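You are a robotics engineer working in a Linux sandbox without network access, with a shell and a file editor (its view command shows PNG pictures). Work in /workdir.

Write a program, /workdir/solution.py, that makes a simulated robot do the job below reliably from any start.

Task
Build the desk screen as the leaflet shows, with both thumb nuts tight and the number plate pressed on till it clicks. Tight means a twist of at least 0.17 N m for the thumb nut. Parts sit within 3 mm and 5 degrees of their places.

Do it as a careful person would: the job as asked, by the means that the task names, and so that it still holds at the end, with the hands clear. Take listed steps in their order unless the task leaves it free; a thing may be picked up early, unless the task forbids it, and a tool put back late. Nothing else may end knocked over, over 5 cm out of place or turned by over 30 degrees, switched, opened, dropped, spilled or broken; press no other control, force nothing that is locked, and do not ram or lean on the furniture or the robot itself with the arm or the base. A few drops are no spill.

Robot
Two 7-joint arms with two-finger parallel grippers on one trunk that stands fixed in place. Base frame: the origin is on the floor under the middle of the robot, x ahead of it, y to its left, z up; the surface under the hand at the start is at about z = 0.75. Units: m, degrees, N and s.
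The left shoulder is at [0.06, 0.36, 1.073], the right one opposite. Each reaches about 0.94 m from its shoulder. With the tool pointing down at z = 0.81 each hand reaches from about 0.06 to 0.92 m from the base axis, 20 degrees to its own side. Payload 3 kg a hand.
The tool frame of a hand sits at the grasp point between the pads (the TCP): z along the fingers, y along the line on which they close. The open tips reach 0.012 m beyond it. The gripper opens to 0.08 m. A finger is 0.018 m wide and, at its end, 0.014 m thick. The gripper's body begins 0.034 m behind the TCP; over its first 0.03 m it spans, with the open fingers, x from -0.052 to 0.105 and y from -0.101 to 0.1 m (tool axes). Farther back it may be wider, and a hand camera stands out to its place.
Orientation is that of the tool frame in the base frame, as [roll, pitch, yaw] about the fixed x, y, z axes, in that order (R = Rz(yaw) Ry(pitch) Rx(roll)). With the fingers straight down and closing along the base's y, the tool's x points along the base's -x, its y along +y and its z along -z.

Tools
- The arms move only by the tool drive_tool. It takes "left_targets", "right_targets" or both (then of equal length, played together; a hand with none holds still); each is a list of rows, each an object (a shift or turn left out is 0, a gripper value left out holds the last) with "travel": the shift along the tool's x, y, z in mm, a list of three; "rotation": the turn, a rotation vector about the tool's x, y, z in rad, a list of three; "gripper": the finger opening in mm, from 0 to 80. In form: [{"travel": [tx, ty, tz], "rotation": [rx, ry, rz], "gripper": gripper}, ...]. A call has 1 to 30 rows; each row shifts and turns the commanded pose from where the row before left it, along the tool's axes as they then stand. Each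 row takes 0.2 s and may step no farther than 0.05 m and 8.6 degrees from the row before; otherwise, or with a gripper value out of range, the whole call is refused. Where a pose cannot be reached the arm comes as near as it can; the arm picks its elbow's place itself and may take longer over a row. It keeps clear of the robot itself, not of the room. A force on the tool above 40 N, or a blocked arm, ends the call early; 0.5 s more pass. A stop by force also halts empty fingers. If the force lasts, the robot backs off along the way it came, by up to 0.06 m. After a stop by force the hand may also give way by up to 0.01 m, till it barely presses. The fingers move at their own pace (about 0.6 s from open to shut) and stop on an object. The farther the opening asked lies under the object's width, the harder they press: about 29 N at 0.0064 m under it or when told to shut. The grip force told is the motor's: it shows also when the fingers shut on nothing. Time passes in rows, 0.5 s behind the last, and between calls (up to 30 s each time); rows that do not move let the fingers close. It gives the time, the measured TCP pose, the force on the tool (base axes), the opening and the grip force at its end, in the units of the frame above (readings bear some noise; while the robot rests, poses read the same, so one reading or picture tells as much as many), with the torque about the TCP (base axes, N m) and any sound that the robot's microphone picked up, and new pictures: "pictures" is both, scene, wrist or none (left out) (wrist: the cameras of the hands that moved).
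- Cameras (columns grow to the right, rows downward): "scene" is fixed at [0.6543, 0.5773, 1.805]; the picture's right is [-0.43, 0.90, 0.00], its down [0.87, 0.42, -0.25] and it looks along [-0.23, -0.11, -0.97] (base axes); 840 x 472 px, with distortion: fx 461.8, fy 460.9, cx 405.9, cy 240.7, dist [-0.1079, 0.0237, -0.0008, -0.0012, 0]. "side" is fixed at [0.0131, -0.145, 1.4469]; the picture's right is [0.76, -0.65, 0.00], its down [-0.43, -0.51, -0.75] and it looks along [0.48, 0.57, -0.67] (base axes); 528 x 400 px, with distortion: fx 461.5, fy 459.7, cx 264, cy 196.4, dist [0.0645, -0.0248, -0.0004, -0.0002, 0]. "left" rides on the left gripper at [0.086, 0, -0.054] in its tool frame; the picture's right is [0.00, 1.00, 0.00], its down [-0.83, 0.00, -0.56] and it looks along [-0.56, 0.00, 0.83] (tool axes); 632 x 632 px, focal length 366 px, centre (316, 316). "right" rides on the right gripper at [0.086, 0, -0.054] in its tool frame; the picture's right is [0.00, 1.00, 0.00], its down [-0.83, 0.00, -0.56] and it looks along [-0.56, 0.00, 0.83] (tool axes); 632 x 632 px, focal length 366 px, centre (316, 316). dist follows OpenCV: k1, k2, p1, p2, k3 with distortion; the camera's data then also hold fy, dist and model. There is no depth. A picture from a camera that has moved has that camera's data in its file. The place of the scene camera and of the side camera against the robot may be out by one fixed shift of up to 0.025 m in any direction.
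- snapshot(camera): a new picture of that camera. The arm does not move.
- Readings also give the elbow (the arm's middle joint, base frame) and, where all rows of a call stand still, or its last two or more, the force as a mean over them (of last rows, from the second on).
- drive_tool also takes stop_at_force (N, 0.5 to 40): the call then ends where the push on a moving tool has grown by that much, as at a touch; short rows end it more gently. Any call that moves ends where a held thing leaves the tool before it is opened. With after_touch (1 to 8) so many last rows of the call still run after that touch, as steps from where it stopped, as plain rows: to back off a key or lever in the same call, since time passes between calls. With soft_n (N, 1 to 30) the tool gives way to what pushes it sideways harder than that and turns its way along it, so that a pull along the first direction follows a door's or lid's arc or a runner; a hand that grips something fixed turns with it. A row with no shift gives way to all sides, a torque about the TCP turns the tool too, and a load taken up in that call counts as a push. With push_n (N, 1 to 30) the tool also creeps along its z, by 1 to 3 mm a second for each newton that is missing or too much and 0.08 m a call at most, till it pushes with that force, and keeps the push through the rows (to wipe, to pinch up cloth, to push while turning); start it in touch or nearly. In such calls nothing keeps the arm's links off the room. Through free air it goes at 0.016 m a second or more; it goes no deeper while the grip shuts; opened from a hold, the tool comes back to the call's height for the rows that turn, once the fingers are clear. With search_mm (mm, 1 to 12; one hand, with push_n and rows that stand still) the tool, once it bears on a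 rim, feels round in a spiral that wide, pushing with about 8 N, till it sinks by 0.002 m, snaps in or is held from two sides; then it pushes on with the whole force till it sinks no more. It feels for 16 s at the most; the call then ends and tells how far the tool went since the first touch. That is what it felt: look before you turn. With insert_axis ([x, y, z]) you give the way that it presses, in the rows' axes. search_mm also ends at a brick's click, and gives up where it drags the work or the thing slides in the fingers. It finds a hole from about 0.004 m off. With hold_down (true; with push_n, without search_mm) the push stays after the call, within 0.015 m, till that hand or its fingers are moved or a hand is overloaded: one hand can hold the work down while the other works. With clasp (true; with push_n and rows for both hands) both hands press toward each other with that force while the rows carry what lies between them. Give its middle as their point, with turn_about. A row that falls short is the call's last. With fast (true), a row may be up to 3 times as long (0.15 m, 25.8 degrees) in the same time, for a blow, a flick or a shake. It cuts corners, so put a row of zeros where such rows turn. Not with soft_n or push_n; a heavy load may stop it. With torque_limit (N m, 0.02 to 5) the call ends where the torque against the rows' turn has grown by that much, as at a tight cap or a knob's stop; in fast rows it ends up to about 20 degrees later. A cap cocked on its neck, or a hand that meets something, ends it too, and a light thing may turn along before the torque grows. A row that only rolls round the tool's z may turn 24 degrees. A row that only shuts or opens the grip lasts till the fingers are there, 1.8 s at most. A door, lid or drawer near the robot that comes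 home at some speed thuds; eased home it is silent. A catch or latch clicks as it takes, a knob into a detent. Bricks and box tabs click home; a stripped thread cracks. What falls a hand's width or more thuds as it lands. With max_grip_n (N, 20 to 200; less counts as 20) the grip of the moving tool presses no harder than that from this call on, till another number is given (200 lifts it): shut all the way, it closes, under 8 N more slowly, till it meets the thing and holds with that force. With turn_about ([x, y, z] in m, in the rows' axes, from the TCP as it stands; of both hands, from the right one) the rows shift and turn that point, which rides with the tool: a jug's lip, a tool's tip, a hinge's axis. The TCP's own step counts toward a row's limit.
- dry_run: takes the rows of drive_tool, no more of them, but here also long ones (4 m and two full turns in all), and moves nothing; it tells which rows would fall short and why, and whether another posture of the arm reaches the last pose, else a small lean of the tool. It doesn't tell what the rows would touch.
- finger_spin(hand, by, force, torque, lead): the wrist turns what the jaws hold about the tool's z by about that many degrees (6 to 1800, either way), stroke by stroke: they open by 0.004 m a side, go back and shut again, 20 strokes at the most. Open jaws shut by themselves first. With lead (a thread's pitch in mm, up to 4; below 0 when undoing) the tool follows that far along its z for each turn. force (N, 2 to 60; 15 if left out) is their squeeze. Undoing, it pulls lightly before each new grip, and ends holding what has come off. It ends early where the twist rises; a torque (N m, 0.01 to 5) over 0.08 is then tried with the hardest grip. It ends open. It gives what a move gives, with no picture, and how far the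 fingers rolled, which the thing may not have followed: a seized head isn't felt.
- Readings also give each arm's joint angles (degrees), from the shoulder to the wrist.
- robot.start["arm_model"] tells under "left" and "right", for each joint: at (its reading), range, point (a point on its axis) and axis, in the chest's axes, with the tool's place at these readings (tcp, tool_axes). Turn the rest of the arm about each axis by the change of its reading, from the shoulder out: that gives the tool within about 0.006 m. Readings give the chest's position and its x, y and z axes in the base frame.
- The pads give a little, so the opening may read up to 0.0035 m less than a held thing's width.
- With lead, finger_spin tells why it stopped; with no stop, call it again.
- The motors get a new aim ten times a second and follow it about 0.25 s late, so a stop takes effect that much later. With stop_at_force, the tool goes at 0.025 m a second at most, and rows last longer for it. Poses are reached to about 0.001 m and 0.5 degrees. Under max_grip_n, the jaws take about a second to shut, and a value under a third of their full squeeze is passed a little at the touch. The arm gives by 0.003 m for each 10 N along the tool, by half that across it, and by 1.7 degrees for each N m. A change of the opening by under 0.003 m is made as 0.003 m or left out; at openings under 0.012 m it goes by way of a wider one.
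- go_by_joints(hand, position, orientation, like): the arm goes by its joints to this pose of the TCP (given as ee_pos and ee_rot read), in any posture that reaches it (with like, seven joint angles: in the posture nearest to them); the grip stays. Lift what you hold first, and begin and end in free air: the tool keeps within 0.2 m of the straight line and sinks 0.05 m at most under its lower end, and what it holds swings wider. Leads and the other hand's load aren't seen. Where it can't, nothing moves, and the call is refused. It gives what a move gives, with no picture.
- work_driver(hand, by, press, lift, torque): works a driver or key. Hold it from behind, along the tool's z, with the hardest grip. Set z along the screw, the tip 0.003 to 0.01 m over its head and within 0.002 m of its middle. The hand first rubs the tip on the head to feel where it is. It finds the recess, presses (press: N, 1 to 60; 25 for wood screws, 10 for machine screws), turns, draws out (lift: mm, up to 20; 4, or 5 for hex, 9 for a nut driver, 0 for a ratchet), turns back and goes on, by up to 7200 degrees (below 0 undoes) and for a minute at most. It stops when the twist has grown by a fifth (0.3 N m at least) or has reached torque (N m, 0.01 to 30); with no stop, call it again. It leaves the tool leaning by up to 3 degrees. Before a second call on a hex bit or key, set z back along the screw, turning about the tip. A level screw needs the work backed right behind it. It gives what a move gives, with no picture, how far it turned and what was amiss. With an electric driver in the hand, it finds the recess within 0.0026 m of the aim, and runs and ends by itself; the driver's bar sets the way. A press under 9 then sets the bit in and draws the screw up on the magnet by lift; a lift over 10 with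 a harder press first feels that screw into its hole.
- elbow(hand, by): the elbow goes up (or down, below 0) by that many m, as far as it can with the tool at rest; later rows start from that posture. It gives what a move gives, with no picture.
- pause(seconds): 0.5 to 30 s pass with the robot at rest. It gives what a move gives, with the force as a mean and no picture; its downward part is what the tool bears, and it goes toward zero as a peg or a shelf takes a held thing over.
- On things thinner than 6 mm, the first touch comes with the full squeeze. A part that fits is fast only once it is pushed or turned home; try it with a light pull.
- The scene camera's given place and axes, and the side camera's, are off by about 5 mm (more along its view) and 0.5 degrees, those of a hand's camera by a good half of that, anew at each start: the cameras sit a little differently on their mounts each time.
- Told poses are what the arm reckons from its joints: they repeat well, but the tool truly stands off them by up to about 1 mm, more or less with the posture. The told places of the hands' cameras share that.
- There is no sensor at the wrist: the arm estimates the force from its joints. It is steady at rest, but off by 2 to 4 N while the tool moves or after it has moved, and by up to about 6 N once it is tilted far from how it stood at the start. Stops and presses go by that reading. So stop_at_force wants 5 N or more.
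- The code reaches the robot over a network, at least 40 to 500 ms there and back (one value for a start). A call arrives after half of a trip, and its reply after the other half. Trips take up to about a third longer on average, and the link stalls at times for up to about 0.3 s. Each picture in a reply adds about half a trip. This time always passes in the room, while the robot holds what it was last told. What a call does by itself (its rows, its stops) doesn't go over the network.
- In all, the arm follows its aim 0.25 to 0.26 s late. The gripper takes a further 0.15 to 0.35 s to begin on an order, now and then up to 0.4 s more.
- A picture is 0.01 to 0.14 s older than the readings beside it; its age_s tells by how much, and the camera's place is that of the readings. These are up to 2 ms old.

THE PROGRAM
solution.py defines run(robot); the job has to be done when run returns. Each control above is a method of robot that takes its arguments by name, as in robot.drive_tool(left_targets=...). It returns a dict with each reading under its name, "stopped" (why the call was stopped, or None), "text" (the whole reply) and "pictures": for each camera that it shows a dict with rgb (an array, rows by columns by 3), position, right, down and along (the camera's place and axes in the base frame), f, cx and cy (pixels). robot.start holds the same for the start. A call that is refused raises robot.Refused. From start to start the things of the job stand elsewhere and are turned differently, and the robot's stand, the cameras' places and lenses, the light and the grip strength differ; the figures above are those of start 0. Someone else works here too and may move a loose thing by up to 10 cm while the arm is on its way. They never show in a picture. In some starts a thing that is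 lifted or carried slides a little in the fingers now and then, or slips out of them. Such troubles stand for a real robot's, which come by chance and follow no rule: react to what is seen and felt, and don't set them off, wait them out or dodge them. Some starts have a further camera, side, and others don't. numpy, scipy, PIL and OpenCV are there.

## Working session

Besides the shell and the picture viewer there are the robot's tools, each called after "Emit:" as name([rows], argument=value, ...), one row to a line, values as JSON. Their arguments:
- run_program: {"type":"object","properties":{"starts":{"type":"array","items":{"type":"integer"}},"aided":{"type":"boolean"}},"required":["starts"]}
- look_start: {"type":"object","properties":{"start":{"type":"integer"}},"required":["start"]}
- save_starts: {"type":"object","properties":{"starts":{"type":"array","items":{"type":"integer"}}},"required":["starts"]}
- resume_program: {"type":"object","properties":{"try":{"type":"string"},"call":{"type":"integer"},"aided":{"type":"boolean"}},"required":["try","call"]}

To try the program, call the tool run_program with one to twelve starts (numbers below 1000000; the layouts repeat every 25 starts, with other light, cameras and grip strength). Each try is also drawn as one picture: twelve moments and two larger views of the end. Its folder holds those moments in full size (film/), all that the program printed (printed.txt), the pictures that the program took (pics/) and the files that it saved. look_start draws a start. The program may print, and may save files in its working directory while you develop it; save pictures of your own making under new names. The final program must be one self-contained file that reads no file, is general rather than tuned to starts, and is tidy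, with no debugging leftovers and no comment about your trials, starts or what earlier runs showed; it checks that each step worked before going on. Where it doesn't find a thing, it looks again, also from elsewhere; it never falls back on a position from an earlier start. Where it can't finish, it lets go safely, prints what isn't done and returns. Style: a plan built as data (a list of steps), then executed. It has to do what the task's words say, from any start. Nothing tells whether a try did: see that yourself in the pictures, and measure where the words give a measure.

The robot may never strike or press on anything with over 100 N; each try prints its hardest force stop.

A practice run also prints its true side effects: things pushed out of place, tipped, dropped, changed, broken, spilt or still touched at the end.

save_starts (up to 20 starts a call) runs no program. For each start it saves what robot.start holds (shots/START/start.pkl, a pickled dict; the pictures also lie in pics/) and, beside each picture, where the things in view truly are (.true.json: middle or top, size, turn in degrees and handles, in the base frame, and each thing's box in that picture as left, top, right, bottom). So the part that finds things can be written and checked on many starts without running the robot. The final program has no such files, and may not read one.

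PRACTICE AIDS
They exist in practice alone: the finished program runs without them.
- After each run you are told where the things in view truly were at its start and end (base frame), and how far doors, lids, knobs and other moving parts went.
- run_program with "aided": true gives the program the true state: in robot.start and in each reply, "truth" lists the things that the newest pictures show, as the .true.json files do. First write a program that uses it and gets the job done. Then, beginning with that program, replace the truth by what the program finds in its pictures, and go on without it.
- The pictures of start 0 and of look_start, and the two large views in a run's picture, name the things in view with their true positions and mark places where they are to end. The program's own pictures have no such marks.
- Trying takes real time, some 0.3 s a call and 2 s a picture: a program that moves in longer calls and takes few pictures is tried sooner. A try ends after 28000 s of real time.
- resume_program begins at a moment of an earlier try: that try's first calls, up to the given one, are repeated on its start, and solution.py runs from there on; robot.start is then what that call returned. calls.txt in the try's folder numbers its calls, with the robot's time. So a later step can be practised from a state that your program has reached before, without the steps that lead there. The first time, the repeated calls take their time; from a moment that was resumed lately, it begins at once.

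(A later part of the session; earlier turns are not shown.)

Emit:
run_program(starts=[501,503,505,507,509,511,513,515,517,519,521,523])

```text
start 501: the program ran to its end; ended at 1096 s after 249 calls; force stops 0; side effects: none; picture: runs/055_start501/film.png
truly, at the start (base frame, m): screen foot middle [0.476, 0.405, 0.769], turned -12.0 degrees; grooved post middle [0.515, 0.248, 0.862], turned -95.0 degrees; grooved post middle [0.594, 0.241, 0.862], turned -5.0 degrees; pin board middle [0.461, 0.825, 0.804], turned -10.0 degrees; joining rail middle [0.443, 0.721, 0.782], turned -10.0 degrees; frosted pane middle [0.452, 0.77, 0.787], turned -10.0 degrees; top rail middle [0.476, 0.151, 0.777], turned -5.0 degrees; thumb nut middle [0.46, 0.199, 0.779], turned -95.0 degrees; thumb nut middle [0.55, 0.192, 0.78], turned -95.0 degrees; number plate middle [0.4, 0.257, 0.792], turned -5.0 degrees; fittings board middle [0.481, 0.205, 0.761], turned -95.0 degrees; panel stand middle [0.452, 0.775, 0.761], turned -100.0 degrees
truly, at the end (base frame, m): screen foot middle [0.472, 0.419, 0.769], turned -24.0 degrees; grooved post middle [0.336, 0.48, 0.87], turned -25.0 degrees; grooved post middle [0.609, 0.357, 0.87], turned 155.0 degrees; pin board middle [0.472, 0.419, 0.838], turned -24.0 degrees; joining rail middle [0.472, 0.419, 0.893], turned -24.0 degrees; frosted pane middle [0.472, 0.419, 0.927], turned -24.0 degrees; top rail middle [0.472, 0.419, 0.963], turned -24.0 degrees; thumb nut middle [0.613, 0.356, 0.975], turned 72.0 degrees; thumb nut middle [0.332, 0.482, 0.975], turned 9.0 degrees; number plate middle [0.472, 0.419, 0.988], turned -24.0 degrees; panel stand middle [0.452, 0.775, 0.761], turned -100.0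 degrees
The desk screen is built.

start 503: the program ran to its end; ended at 1121 s after 260 calls; force stops 0; side effects: none; picture: runs/055_start503/film.png
truly, at the start (base frame, m): screen foot middle [0.452, 0.082, 0.769], turned 107.0 degrees; grooved post middle [0.637, -0.226, 0.862], turned -98.0 degrees; grooved post middle [0.716, -0.237, 0.862], turned -8.0 degrees; pin board middle [0.521, 0.463, 0.804], turned 17.0 degrees; joining rail middle [0.551, 0.362, 0.782], turned 17.0 degrees; frosted pane middle [0.536, 0.41, 0.787], turned 17.0 degrees; top rail middle [0.593, -0.32, 0.777], turned -8.0 degrees; thumb nut middle [0.58, -0.271, 0.779], turned -98.0 degrees; thumb nut middle [0.669, -0.284, 0.78], turned -98.0 degrees; number plate middle [0.523, -0.209, 0.792], turned -8.0 degrees; fittings board middle [0.601, -0.266, 0.761], turned -98.0 degrees; screen leaflet middle [0.825, 0.33, 0.883], turned -90.0 degrees; light switch rocker middle [0.935, -0.25, 1.193], turned to 7.0 degrees (shut -7.0, open 7.0); panel stand middle [0.535, 0.415, 0.761], turned -73.0 degrees
truly, at the end (base frame, m): screen foot middle [0.451, 0.083, 0.769], turned 119.0 degrees; grooved post middle [0.378, 0.213, 0.87], turned -62.0 degrees; grooved post middle [0.524, -0.048, 0.87], turned 118.0 degrees; pin board middle [0.451, 0.083, 0.838], turned -61.0 degrees; joining rail middle [0.451, 0.083, 0.893], turned -61.0 degrees; frosted pane middle [0.451, 0.083, 0.927], turned -61.0 degrees; top rail middle [0.451, 0.083, 0.963], turned 120.0 degrees; thumb nut middle [0.526, -0.052, 0.975], turned 173.0 degrees; thumb nut middle [0.376, 0.217, 0.975], turned 93.0 degrees; number plate middle [0.451, 0.083, 0.988], turned -61.0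 degrees; panel stand middle [0.535, 0.415, 0.761], turned -73.0 degrees
truly, parts that move: light switch rocker turns from -7 (shut) to 7 (open) degrees: 7 at the start, 7 to 7 on the way, 7 at the end
The desk screen is built.

start 505: the program ran to its end; ended at 981 s after 225 calls; force stops 0; side effects: none; picture: runs/055_start505/film.png
truly, at the start (base frame, m): screen foot middle [0.563, 0.326, 0.769], turned 174.0 degrees; grooved post middle [0.481, 0.147, 0.862], turned -83.0 degrees; grooved post middle [0.56, 0.156, 0.862], turned 7.0 degrees; pin board middle [0.485, 0.653, 0.804], turned -22.0 degrees; joining rail middle [0.446, 0.556, 0.782], turned -22.0 degrees; frosted pane middle [0.465, 0.602, 0.787], turned -22.0 degrees; top rail middle [0.462, 0.044, 0.777], turned 7.0 degrees; thumb nut middle [0.437, 0.088, 0.779], turned -83.0 degrees; thumb nut middle [0.526, 0.099, 0.78], turned -83.0 degrees; number plate middle [0.366, 0.134, 0.792], turned 7.0 degrees; light switch rocker middle [0.884, 0.1, 1.193], turned to 7.0 degrees (shut -7.0, open 7.0); fittings board middle [0.456, 0.099, 0.761], turned -83.0 degrees; panel stand middle [0.466, 0.607, 0.761], turned -112.0 degrees
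truly, at the end (base frame, m): screen foot middle [0.563, 0.326, 0.769], turned 174.0 degrees; grooved post middle [0.414, 0.34, 0.87], turned -7.0 degrees; grooved post middle [0.712, 0.311, 0.87], turned 173.0 degrees; pin board middle [0.563, 0.325, 0.838], turned -6.0 degrees; joining rail middle [0.562, 0.325, 0.893], turned -6.0 degrees; frosted pane middle [0.563, 0.325, 0.927], turned -6.0 degrees; top rail middle [0.563, 0.325, 0.963], turned -6.0 degrees; thumb nut middle [0.716, 0.31, 0.975], turned 101.0 degrees; thumb nut middle [0.41, 0.34, 0.975], turned -23.0 degrees; number plate middle [0.563, 0.325, 0.988], turned -6.0 degrees; panel stand middle [0.466, 0.607, 0.761], turned -112.0 degrees
truly, parts that move: light switch rocker turns from -7 (shut) to 7 (open) degrees: 7 at the start, 7 to 7 on the way, 7 at the end
The desk screen is built.

start 507: the program ran to its end; ended at 1073 s after 224 calls; force stops 0; side effects: none; picture: runs/055_start507/film.png
truly, at the start (base frame, m): screen foot middle [0.516, 0.427, 0.769], turned 35.0 degrees; grooved post middle [0.537, 0.148, 0.862], turned -74.0 degrees; grooved post middle [0.614, 0.17, 0.862], turned 16.0 degrees; pin board middle [0.488, 0.797, 0.804], turned 24.0 degrees; joining rail middle [0.53, 0.701, 0.782], turned 24.0 degrees; frosted pane middle [0.51, 0.747, 0.787], turned 24.0 degrees; top rail middle [0.535, 0.044, 0.777], turned 16.0 degrees; thumb nut middle [0.503, 0.083, 0.779], turned -74.0 degrees; thumb nut middle [0.59, 0.108, 0.78], turned -74.0 degrees; number plate middle [0.426, 0.117, 0.792], turned 16.0 degrees; fittings board middle [0.52, 0.097, 0.761], turned -74.0 degrees; panel stand middle [0.508, 0.752, 0.761], turned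 -66.0 degrees
truly, at the end (base frame, m): screen foot middle [0.516, 0.427, 0.769], turned 35.0 degrees; grooved post middle [0.393, 0.34, 0.87], turned 35.0 degrees; grooved post middle [0.639, 0.514, 0.87], turned -146.0 degrees; pin board middle [0.516, 0.427, 0.838], turned 35.0 degrees; joining rail middle [0.516, 0.427, 0.893], turned 35.0 degrees; frosted pane middle [0.516, 0.428, 0.927], turned 35.0 degrees; top rail middle [0.515, 0.428, 0.963], turned 35.0 degrees; thumb nut middle [0.642, 0.517, 0.976], turned 137.0 degrees; thumb nut middle [0.389, 0.338, 0.975], turned -15.0 degrees; number plate middle [0.515, 0.428, 0.988], turned 35.0 degrees; panel stand middle [0.508, 0.751, 0.761], turned -66.0 degrees
truly, parts that move: light switch rocker turns from -7 (shut) to 7 (open) degrees: 7 at the start, 7 to 7 on the way, 7 at the end
The desk screen is built.

start 509: the program ran to its end; ended at 1334 s after 297 calls; force stops 0; side effects: none; picture: runs/055_start509/film.png
truly, at the start (base frame, m): screen foot middle [0.747, -0.042, 0.769], turned -32.0 degrees; grooved post middle [0.597, -0.111, 0.862], turned -140.0 degrees; grooved post middle [0.648, -0.172, 0.862], turned -50.0 degrees; pin board middle [0.879, 0.25, 0.804], turned -25.0 degrees; joining rail middle [0.834, 0.155, 0.782], turned -25.0 degrees; frosted pane middle [0.856, 0.201, 0.787], turned -25.0 degrees; top rail middle [0.501, -0.152, 0.777], turned -50.0 degrees; thumb nut middle [0.524, -0.107, 0.779], turned -140.0 degrees; thumb nut middle [0.582, -0.175, 0.78], turned -140.0 degrees; number plate middle [0.523, -0.023, 0.792], turned -50.0 degrees; light switch rocker middle [0.802, -0.449, 1.193], turned to 7.0 degrees (shut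 -7.0, open 7.0); fittings board middle [0.543, -0.117, 0.761], turned -140.0 degrees
truly, at the end (base frame, m): screen foot middle [0.703, -0.043, 0.769], turned -49.0 degrees; grooved post middle [0.801, -0.157, 0.869], turned 130.0 degrees; grooved post middle [0.605, 0.071, 0.869], turned -50.0 degrees; pin board middle [0.703, -0.043, 0.838], turned -49.0 degrees; joining rail middle [0.703, -0.043, 0.893], turned -49.0 degrees; frosted pane middle [0.703, -0.043, 0.927], turned -49.0 degrees; top rail middle [0.703, -0.043, 0.963], turned -49.0 degrees; thumb nut middle [0.602, 0.074, 0.975], turned -40.0 degrees; thumb nut middle [0.803, -0.16, 0.975], turned -35.0 degrees; number plate middle [0.703, -0.043, 0.988], turned -49.0 degrees
truly, parts that move: light switch rocker turns from -7 (shut) to 7 (open) degrees: 7 at the start, 7 to 7 on the way, 7 at the end
While trying to lay the top rail over the studs: the top rail slipped out of the fingers
While trying to screw the first thumb nut tight: the first thumb nut is not where it was
The desk screen is built.

start 511: the program ran to its end; ended at 1110 s after 228 calls; force stops 0; side effects: none; picture: runs/055_start511/film.png
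truly, at the start (base frame, m): screen foot middle [0.557, 0.087, 0.769], turned 156.0 degrees; grooved post middle [0.663, -0.161, 0.862], turned -110.0 degrees; grooved post middle [0.739, -0.189, 0.862], turned -20.0 degrees; pin board middle [0.554, 0.479, 0.804], turned -9.0 degrees; joining rail middle [0.537, 0.375, 0.782], turned -9.0 degrees; frosted pane middle [0.545, 0.425, 0.787], turned -9.0 degrees; top rail middle [0.601, -0.245, 0.777], turned -20.0 degrees; thumb nut middle [0.598, -0.194, 0.779], turned -110.0 degrees; thumb nut middle [0.683, -0.225, 0.78], turned -110.0 degrees; number plate middle [0.555, -0.122, 0.792], turned -20.0 degrees; fittings board middle [0.62, -0.193, 0.761], turned -110.0 degrees; panel stand middle [0.546, 0.429, 0.761], turned -99.0 degrees
truly, at the end (base frame, m): screen foot middle [0.557, 0.087, 0.769], turned 156.0 degrees; grooved post middle [0.693, 0.025, 0.869], turned 155.0 degrees; grooved post middle [0.42, 0.148, 0.869], turned -25.0 degrees; pin board middle [0.557, 0.087, 0.838], turned -24.0 degrees; joining rail middle [0.557, 0.087, 0.893], turned -24.0 degrees; frosted pane middle [0.556, 0.087, 0.927], turned -24.0 degrees; top rail middle [0.557, 0.086, 0.963], turned -24.0 degrees; thumb nut middle [0.416, 0.15, 0.975], turned 130.0 degrees; thumb nut middle [0.697, 0.023, 0.975], turned 157.0 degrees; number plate middle [0.557, 0.086, 0.988], turned -24.0 degrees; panel stand middle [0.546, 0.429, 0.761], turned -99.0 degrees
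The desk screen is built.

start 513: the program ran to its end; ended at 1057 s after 224 calls; force stops 0; side effects: none; picture: runs/055_start513/film.png
truly, at the start (base frame, m): screen foot middle [0.558, 0.399, 0.769], turned 4.0 degrees; grooved post middle [0.557, 0.196, 0.862], turned -96.0 degrees; grooved post middle [0.636, 0.188, 0.862], turned -6.0 degrees; pin board middle [0.479, 0.789, 0.804], turned 7.0 degrees; joining rail middle [0.491, 0.685, 0.782], turned 7.0 degrees; frosted pane middle [0.485, 0.734, 0.787], turned 7.0 degrees; top rail middle [0.516, 0.1, 0.777], turned -6.0 degrees; thumb nut middle [0.501, 0.149, 0.779], turned -96.0 degrees; thumb nut middle [0.591, 0.139, 0.78], turned -96.0 degrees; number plate middle [0.442, 0.209, 0.792], turned -6.0 degrees; fittings board middle [0.522, 0.155, 0.761], turned -96.0 degrees
truly, at the end (base frame, m): screen foot middle [0.558, 0.399, 0.769], turned 4.0 degrees; grooved post middle [0.408, 0.388, 0.869], turned 3.0 degrees; grooved post middle [0.708, 0.409, 0.869], turned -177.0 degrees; pin board middle [0.558, 0.398, 0.838], turned 4.0 degrees; joining rail middle [0.558, 0.398, 0.893], turned 4.0 degrees; frosted pane middle [0.558, 0.398, 0.927], turned 4.0 degrees; top rail middle [0.558, 0.399, 0.963], turned 4.0 degrees; thumb nut middle [0.712, 0.409, 0.975], turned 78.0 degrees; thumb nut middle [0.404, 0.388, 0.975], turned -12.0 degrees; number plate middle [0.558, 0.399, 0.988], turned 4.0 degrees; panel stand middle [0.485, 0.74, 0.761], turned -83.0 degrees
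truly, parts that move: light switch rocker turns from -7 (shut) to 7 (open) degrees: 7 at the start, 7 to 7 on the way, 7 at the end
The desk screen is built.

start 515: the program ran to its end; ended at 1206 s after 256 calls; force stops 0; side effects: none; picture: runs/055_start515/film.png
truly, at the start (base frame, m): screen foot middle [0.61, 0.065, 0.769], turned 122.0 degrees; grooved post middle [0.69, -0.215, 0.862], turned -103.0 degrees; grooved post middle [0.768, -0.232, 0.862], turned -13.0 degrees; pin board middle [0.619, 0.423, 0.804], turned 6.0 degrees; joining rail middle [0.63, 0.318, 0.782], turned 6.0 degrees; frosted pane middle [0.625, 0.368, 0.787], turned 6.0 degrees; top rail middle [0.639, -0.306, 0.777], turned -13.0 degrees; thumb nut middle [0.63, -0.256, 0.779], turned -103.0 degrees; thumb nut middle [0.718, -0.275, 0.78], turned -103.0 degrees; number plate middle [0.578, -0.19, 0.792], turned -13.0 degrees; panel stand middle [0.624, 0.373, 0.761], turned -84.0 degrees; fittings board middle [0.651, -0.252, 0.761], turned -103.0 degrees; screen leaflet middle [0.913, 0.344, 0.883], turned -90.0 degrees
truly, at the end (base frame, m): screen foot middle [0.61, 0.065, 0.769], turned 122.0 degrees; grooved post middle [0.53, 0.192, 0.869], turned -59.0 degrees; grooved post middle [0.69, -0.062, 0.869], turned 121.0 degrees; pin board middle [0.61, 0.065, 0.838], turned -58.0 degrees; joining rail middle [0.61, 0.065, 0.893], turned 122.0 degrees; frosted pane middle [0.61, 0.065, 0.927], turned -58.0 degrees; top rail middle [0.611, 0.065, 0.963], turned 122.0 degrees; thumb nut middle [0.692, -0.065, 0.975], turned 161.0 degrees; thumb nut middle [0.528, 0.196, 0.975], turned 92.0 degrees; number plate middle [0.611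, 0.065, 0.988], turned 122.0 degrees
truly, parts that move: light switch rocker turns from -7 (shut) to 7 (open) degrees: 7 at the start, 7 to 7 on the way, 7 at the end
While trying to lay the top rail over the studs: the top rail slipped out of the fingers
The desk screen is built.

start 517: the program ran to its end; ended at 1122 s after 252 calls; force stops 0; side effects: none; picture: runs/055_start517/film.png
truly, at the start (base frame, m): screen foot middle [0.445, 0.424, 0.769], turned -74.0 degrees; grooved post middle [0.575, 0.124, 0.862], turned -89.0 degrees; grooved post middle [0.655, 0.125, 0.862], turned 1.0 degrees; pin board middle [0.51, 0.798, 0.804], turned 1.0 degrees; joining rail middle [0.512, 0.693, 0.782], turned 1.0 degrees; frosted pane middle [0.511, 0.743, 0.787], turned 1.0 degrees; top rail middle [0.546, 0.024, 0.777], turned 1.0 degrees; thumb nut middle [0.525, 0.07, 0.779], turned -89.0 degrees; thumb nut middle [0.615, 0.071, 0.78], turned -89.0 degrees; number plate middle [0.46, 0.122, 0.792], turned 1.0 degrees; light switch rocker middle [0.935, 0.1, 1.193], turned to 7.0 degrees (shut -7.0, open 7.0); fittings board middle [0.545, 0.079, 0.761], turned -89.0 degrees; panel stand middle [0.511, 0.748, 0.761], turned -89.0 degrees
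truly, at the end (base frame, m): screen foot middle [0.405, 0.419, 0.769], turned -82.0 degrees; grooved post middle [0.383, 0.568, 0.869], turned -82.0 degrees; grooved post middle [0.427, 0.271, 0.869], turned 97.0 degrees; pin board middle [0.404, 0.419, 0.838], turned 99.0 degrees; joining rail middle [0.404, 0.42, 0.893], turned 99.0 degrees; frosted pane middle [0.405, 0.42, 0.927], turned 98.0 degrees; top rail middle [0.405, 0.419, 0.963], turned 99.0 degrees; thumb nut middle [0.427, 0.267, 0.975], turned 77.0 degrees; thumb nut middle [0.382, 0.572, 0.975], turned -34.0 degrees; number plate middle [0.405, 0.419, 0.988], turned 98.0 degrees; panel stand middle [0.511, 0.748, 0.761], turned -89.0 degrees
truly, parts that move: light switch rocker turns from -7 (shut) to 7 (open) degrees: 7 at the start, 7 to 7 on the way, 7 at the end
The desk screen is built.

start 519: the program ran to its end; ended at 1145 s after 266 calls; force stops 0; side effects: none; picture: runs/055_start519/film.png
truly, at the start (base frame, m): screen foot middle [0.467, 0.441, 0.769], turned 178.0 degrees; grooved post middle [0.584, 0.185, 0.862], turned -86.0 degrees; grooved post middle [0.663, 0.191, 0.862], turned 4.0 degrees; pin board middle [0.484, 0.815, 0.804], turned 1.0 degrees; joining rail middle [0.486, 0.711, 0.782], turned 1.0 degrees; frosted pane middle [0.485, 0.76, 0.787], turned 1.0 degrees; top rail middle [0.561, 0.083, 0.777], turned 4.0 degrees; thumb nut middle [0.538, 0.129, 0.779], turned -86.0 degrees; thumb nut middle [0.627, 0.135, 0.78], turned -86.0 degrees; number plate middle [0.469, 0.177, 0.792], turned 4.0 degrees; fittings board middle [0.557, 0.138, 0.761], turned -86.0 degrees; light switch rocker middle [0.885, 0.15, 1.193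], turned to 7.0 degrees (shut -7.0, open 7.0); panel stand middle [0.485, 0.765, 0.761], turned -89.0 degrees
truly, at the end (base frame, m): screen foot middle [0.495, 0.441, 0.769], turned 178.0 degrees; grooved post middle [0.345, 0.445, 0.869], turned -3.0 degrees; grooved post middle [0.645, 0.436, 0.869], turned 178.0 degrees; pin board middle [0.495, 0.441, 0.838], turned -2.0 degrees; joining rail middle [0.495, 0.441, 0.893], turned -2.0 degrees; frosted pane middle [0.495, 0.441, 0.927], turned -2.0 degrees; top rail middle [0.495, 0.441, 0.963], turned -1.0 degrees; thumb nut middle [0.649, 0.436, 0.975], turned 90.0 degrees; thumb nut middle [0.341, 0.445, 0.975], turned 3.0 degrees; number plate middle [0.495, 0.441, 0.988], turned -2.0 degrees; panel stand middle [0.485, 0.765, 0.761], turned -89.0 degrees
truly, parts that move: light switch rocker turns from -7 (shut) to 7 (open) degrees: 7 at the start, 7 to 7 on the way, 7 at the end
While trying to slide the pin board into the grooves: the pin board slid in the fingers
While trying to press the number plate on till it clicks: the number plate slid in the fingers
The desk screen is built.

start 521: the program ran to its end; ended at 1069 s after 258 calls; force stops 0; side effects: none; picture: runs/055_start521/film.png
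truly, at the start (base frame, m): screen foot middle [0.526, 0.354, 0.769], turned 173.0 degrees; grooved post middle [0.602, 0.142, 0.862], turned -112.0 degrees; grooved post middle [0.676, 0.112, 0.862], turned -22.0 degrees; pin board middle [0.498, 0.804, 0.804], turned -23.0 degrees; joining rail middle [0.457, 0.707, 0.782], turned -23.0 degrees; frosted pane middle [0.477, 0.754, 0.787], turned -23.0 degrees; top rail middle [0.536, 0.061, 0.777], turned -22.0 degrees; thumb nut middle [0.535, 0.112, 0.779], turned -112.0 degrees; thumb nut middle [0.618, 0.078, 0.78], turned -112.0 degrees; number plate middle [0.495, 0.186, 0.792], turned -22.0 degrees; light switch rocker middle [0.885, 0.1, 1.193], turned to 7.0 degrees (shut -7.0, open 7.0); fittings board middle [0.557, 0.112, 0.761], turned -112.0 degrees; panel stand middle [0.479, 0.758, 0.761], turned -113.0 degrees
truly, at the end (base frame, m): screen foot middle [0.526, 0.354, 0.769], turned 173.0 degrees; grooved post middle [0.674, 0.336, 0.87], turned 172.0 degrees; grooved post middle [0.377, 0.372, 0.87], turned -8.0 degrees; pin board middle [0.526, 0.354, 0.838], turned -7.0 degrees; joining rail middle [0.526, 0.354, 0.893], turned -7.0 degrees; frosted pane middle [0.526, 0.354, 0.927], turned -7.0 degrees; top rail middle [0.526, 0.354, 0.963], turned -7.0 degrees; thumb nut middle [0.678, 0.335, 0.976], turned -56.0 degrees; thumb nut middle [0.373, 0.372, 0.976], turned -10.0 degrees; number plate middle [0.526, 0.354, 0.988], turned -7.0 degrees; panel stand middle [0.479, 0.758, 0.761], turned -113.0 degrees
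truly, parts that move: light switch rocker turns from -7 (shut) to 7 (open) degrees: 7 at the start, 7 to 7 on the way, 7 at the end
While trying to screw the second thumb nut tight: the second thumb nut is not where it was
The desk screen is built.

start 523: the program ran to its end; ended at 1061 s after 240 calls; force stops 0; side effects: none; picture: runs/055_start523/film.png
truly, at the start (base frame, m): screen foot middle [0.507, -0.009, 0.769], turned 6.0 degrees; grooved post middle [0.635, -0.182, 0.862], turned -80.0 degrees; grooved post middle [0.714, -0.168, 0.862], turned 10.0 degrees; pin board middle [0.498, 0.447, 0.804], turned 11.0 degrees; joining rail middle [0.518, 0.344, 0.782], turned 11.0 degrees; frosted pane middle [0.508, 0.393, 0.787], turned 11.0 degrees; top rail middle [0.623, -0.286, 0.777], turned 10.0 degrees; thumb nut middle [0.595, -0.243, 0.779], turned -80.0 degrees; thumb nut middle [0.684, -0.227, 0.78], turned -80.0 degrees; number plate middle [0.522, -0.202, 0.792], turned 10.0 degrees; panel stand middle [0.507, 0.398, 0.761], turned -79.0 degrees; fittings board middle [0.614, -0.232, 0.761], turned -80.0 degrees; screen leaflet middle [0.812, 0.326, 0.883], turned -88.0 degrees
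truly, at the end (base frame, m): screen foot middle [0.507, -0.009, 0.769], turned 6.0 degrees; grooved post middle [0.656, 0.008, 0.87], turned -175.0 degrees; grooved post middle [0.359, -0.026, 0.87], turned 6.0 degrees; pin board middle [0.507, -0.009, 0.838], turned 6.0 degrees; joining rail middle [0.507, -0.009, 0.893], turned 6.0 degrees; frosted pane middle [0.507, -0.009, 0.927], turned 6.0 degrees; top rail middle [0.508, -0.008, 0.963], turned 7.0 degrees; thumb nut middle [0.66, 0.008, 0.975], turned -174.0 degrees; thumb nut middle [0.355, -0.026, 0.975], turned 119.0 degrees; number plate middle [0.508, -0.008, 0.988], turned 7.0 degrees; panel stand middle [0.507, 0.398, 0.761], turned -79.0 degrees
truly, parts that move: light switch rocker turns from -7 (shut) to 7 (open) degrees: 7 at the start, 7 to 7 on the way, 7 at the end
The desk screen is built.
```

View /workdir/runs/054_start400/film.png

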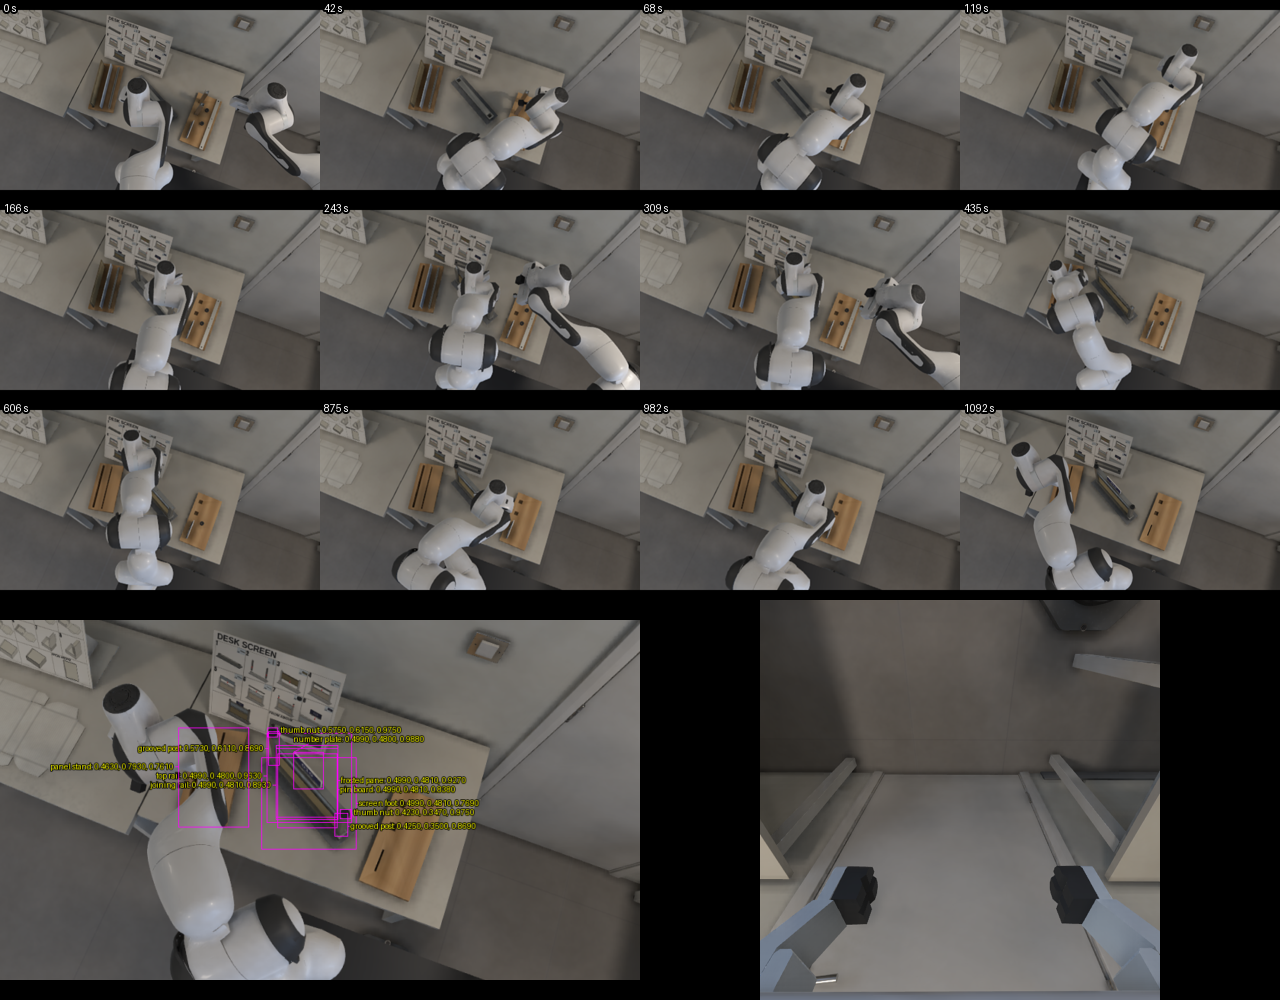

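Emit:
run_program(starts=[524])

```text
start 524: the program ran to its end; ended at 1156 s after 262 calls; force stops 0; side effects: none; picture: runs/056_start524/film.png
truly, at the start (base frame, m): screen foot middle [0.721, 0.033, 0.769], turned 160.0 degrees; grooved post middle [0.649, -0.144, 0.862], turned -82.0 degrees; grooved post middle [0.728, -0.133, 0.862], turned 8.0 degrees; pin board middle [0.586, 0.449, 0.804], turned -4.0 degrees; joining rail middle [0.579, 0.344, 0.782], turned -4.0 degrees; frosted pane middle [0.582, 0.394, 0.787], turned -4.0 degrees; top rail middle [0.633, -0.247, 0.777], turned 8.0 degrees; thumb nut middle [0.607, -0.203, 0.779], turned -82.0 degrees; thumb nut middle [0.696, -0.191, 0.78], turned -82.0 degrees; number plate middle [0.535, -0.16, 0.792], turned 8.0 degrees; fittings board middle [0.626, -0.192, 0.761], turned -82.0 degrees; panel stand middle [0.583, 0.399, 0.761], turned -94.0 degrees; screen leaflet middle [0.875, 0.38, 0.883], turned -90.0 degrees; light switch rocker middle [0.985, -0.2, 1.193], turned to 7.0 degrees (shut -7.0, open 7.0)
truly, at the end (base frame, m): screen foot middle [0.614, 0.078, 0.769], turned 142.0 degrees; grooved post middle [0.732, -0.013, 0.87], turned 141.0 degrees; grooved post middle [0.496, 0.17, 0.87], turned -39.0 degrees; pin board middle [0.614, 0.078, 0.838], turned -38.0 degrees; joining rail middle [0.614, 0.078, 0.893], turned -38.0 degrees; frosted pane middle [0.614, 0.078, 0.927], turned -38.0 degrees; top rail middle [0.614, 0.079, 0.963], turned -38.0 degrees; thumb nut middle [0.735, -0.016, 0.975], turned 164.0 degrees; thumb nut middle [0.493, 0.173, 0.975], turned 101.0 degrees; number plate middle [0.614, 0.079, 0.988], turned -38.0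 degrees
truly, parts that move: light switch rocker turns from -7 (shut) to 7 (open) degrees: 7 at the start, 7 to 7 on the way, 7 at the end
While trying to screw the first thumb nut tight: the first thumb nut has to be taken anew
The desk screen is built.
```

```bash
cd /workdir && cat src/*.py | cmp - solution.py && cmp solution.py runs/054_start400/solution.py && echo "final file = tested file"; cat runs/05[456]_*/printed.txt | sed 's/While trying to [^:]*: //' | sort | uniq -c
```

```text
final file = tested file
     25 The desk screen is built.
      1 the first post slid in the fingers
      1 the first thumb nut has to be taken anew
      2 the first thumb nut is not where it was
      1 the frosted pane slipped out of the fingers
      2 the number plate slid in the fingers
      1 the pin board slid in the fingers
      1 the second post slid in the fingers
      1 the second thumb nut is not where it was
      2 the top rail slipped out of the fingers
```

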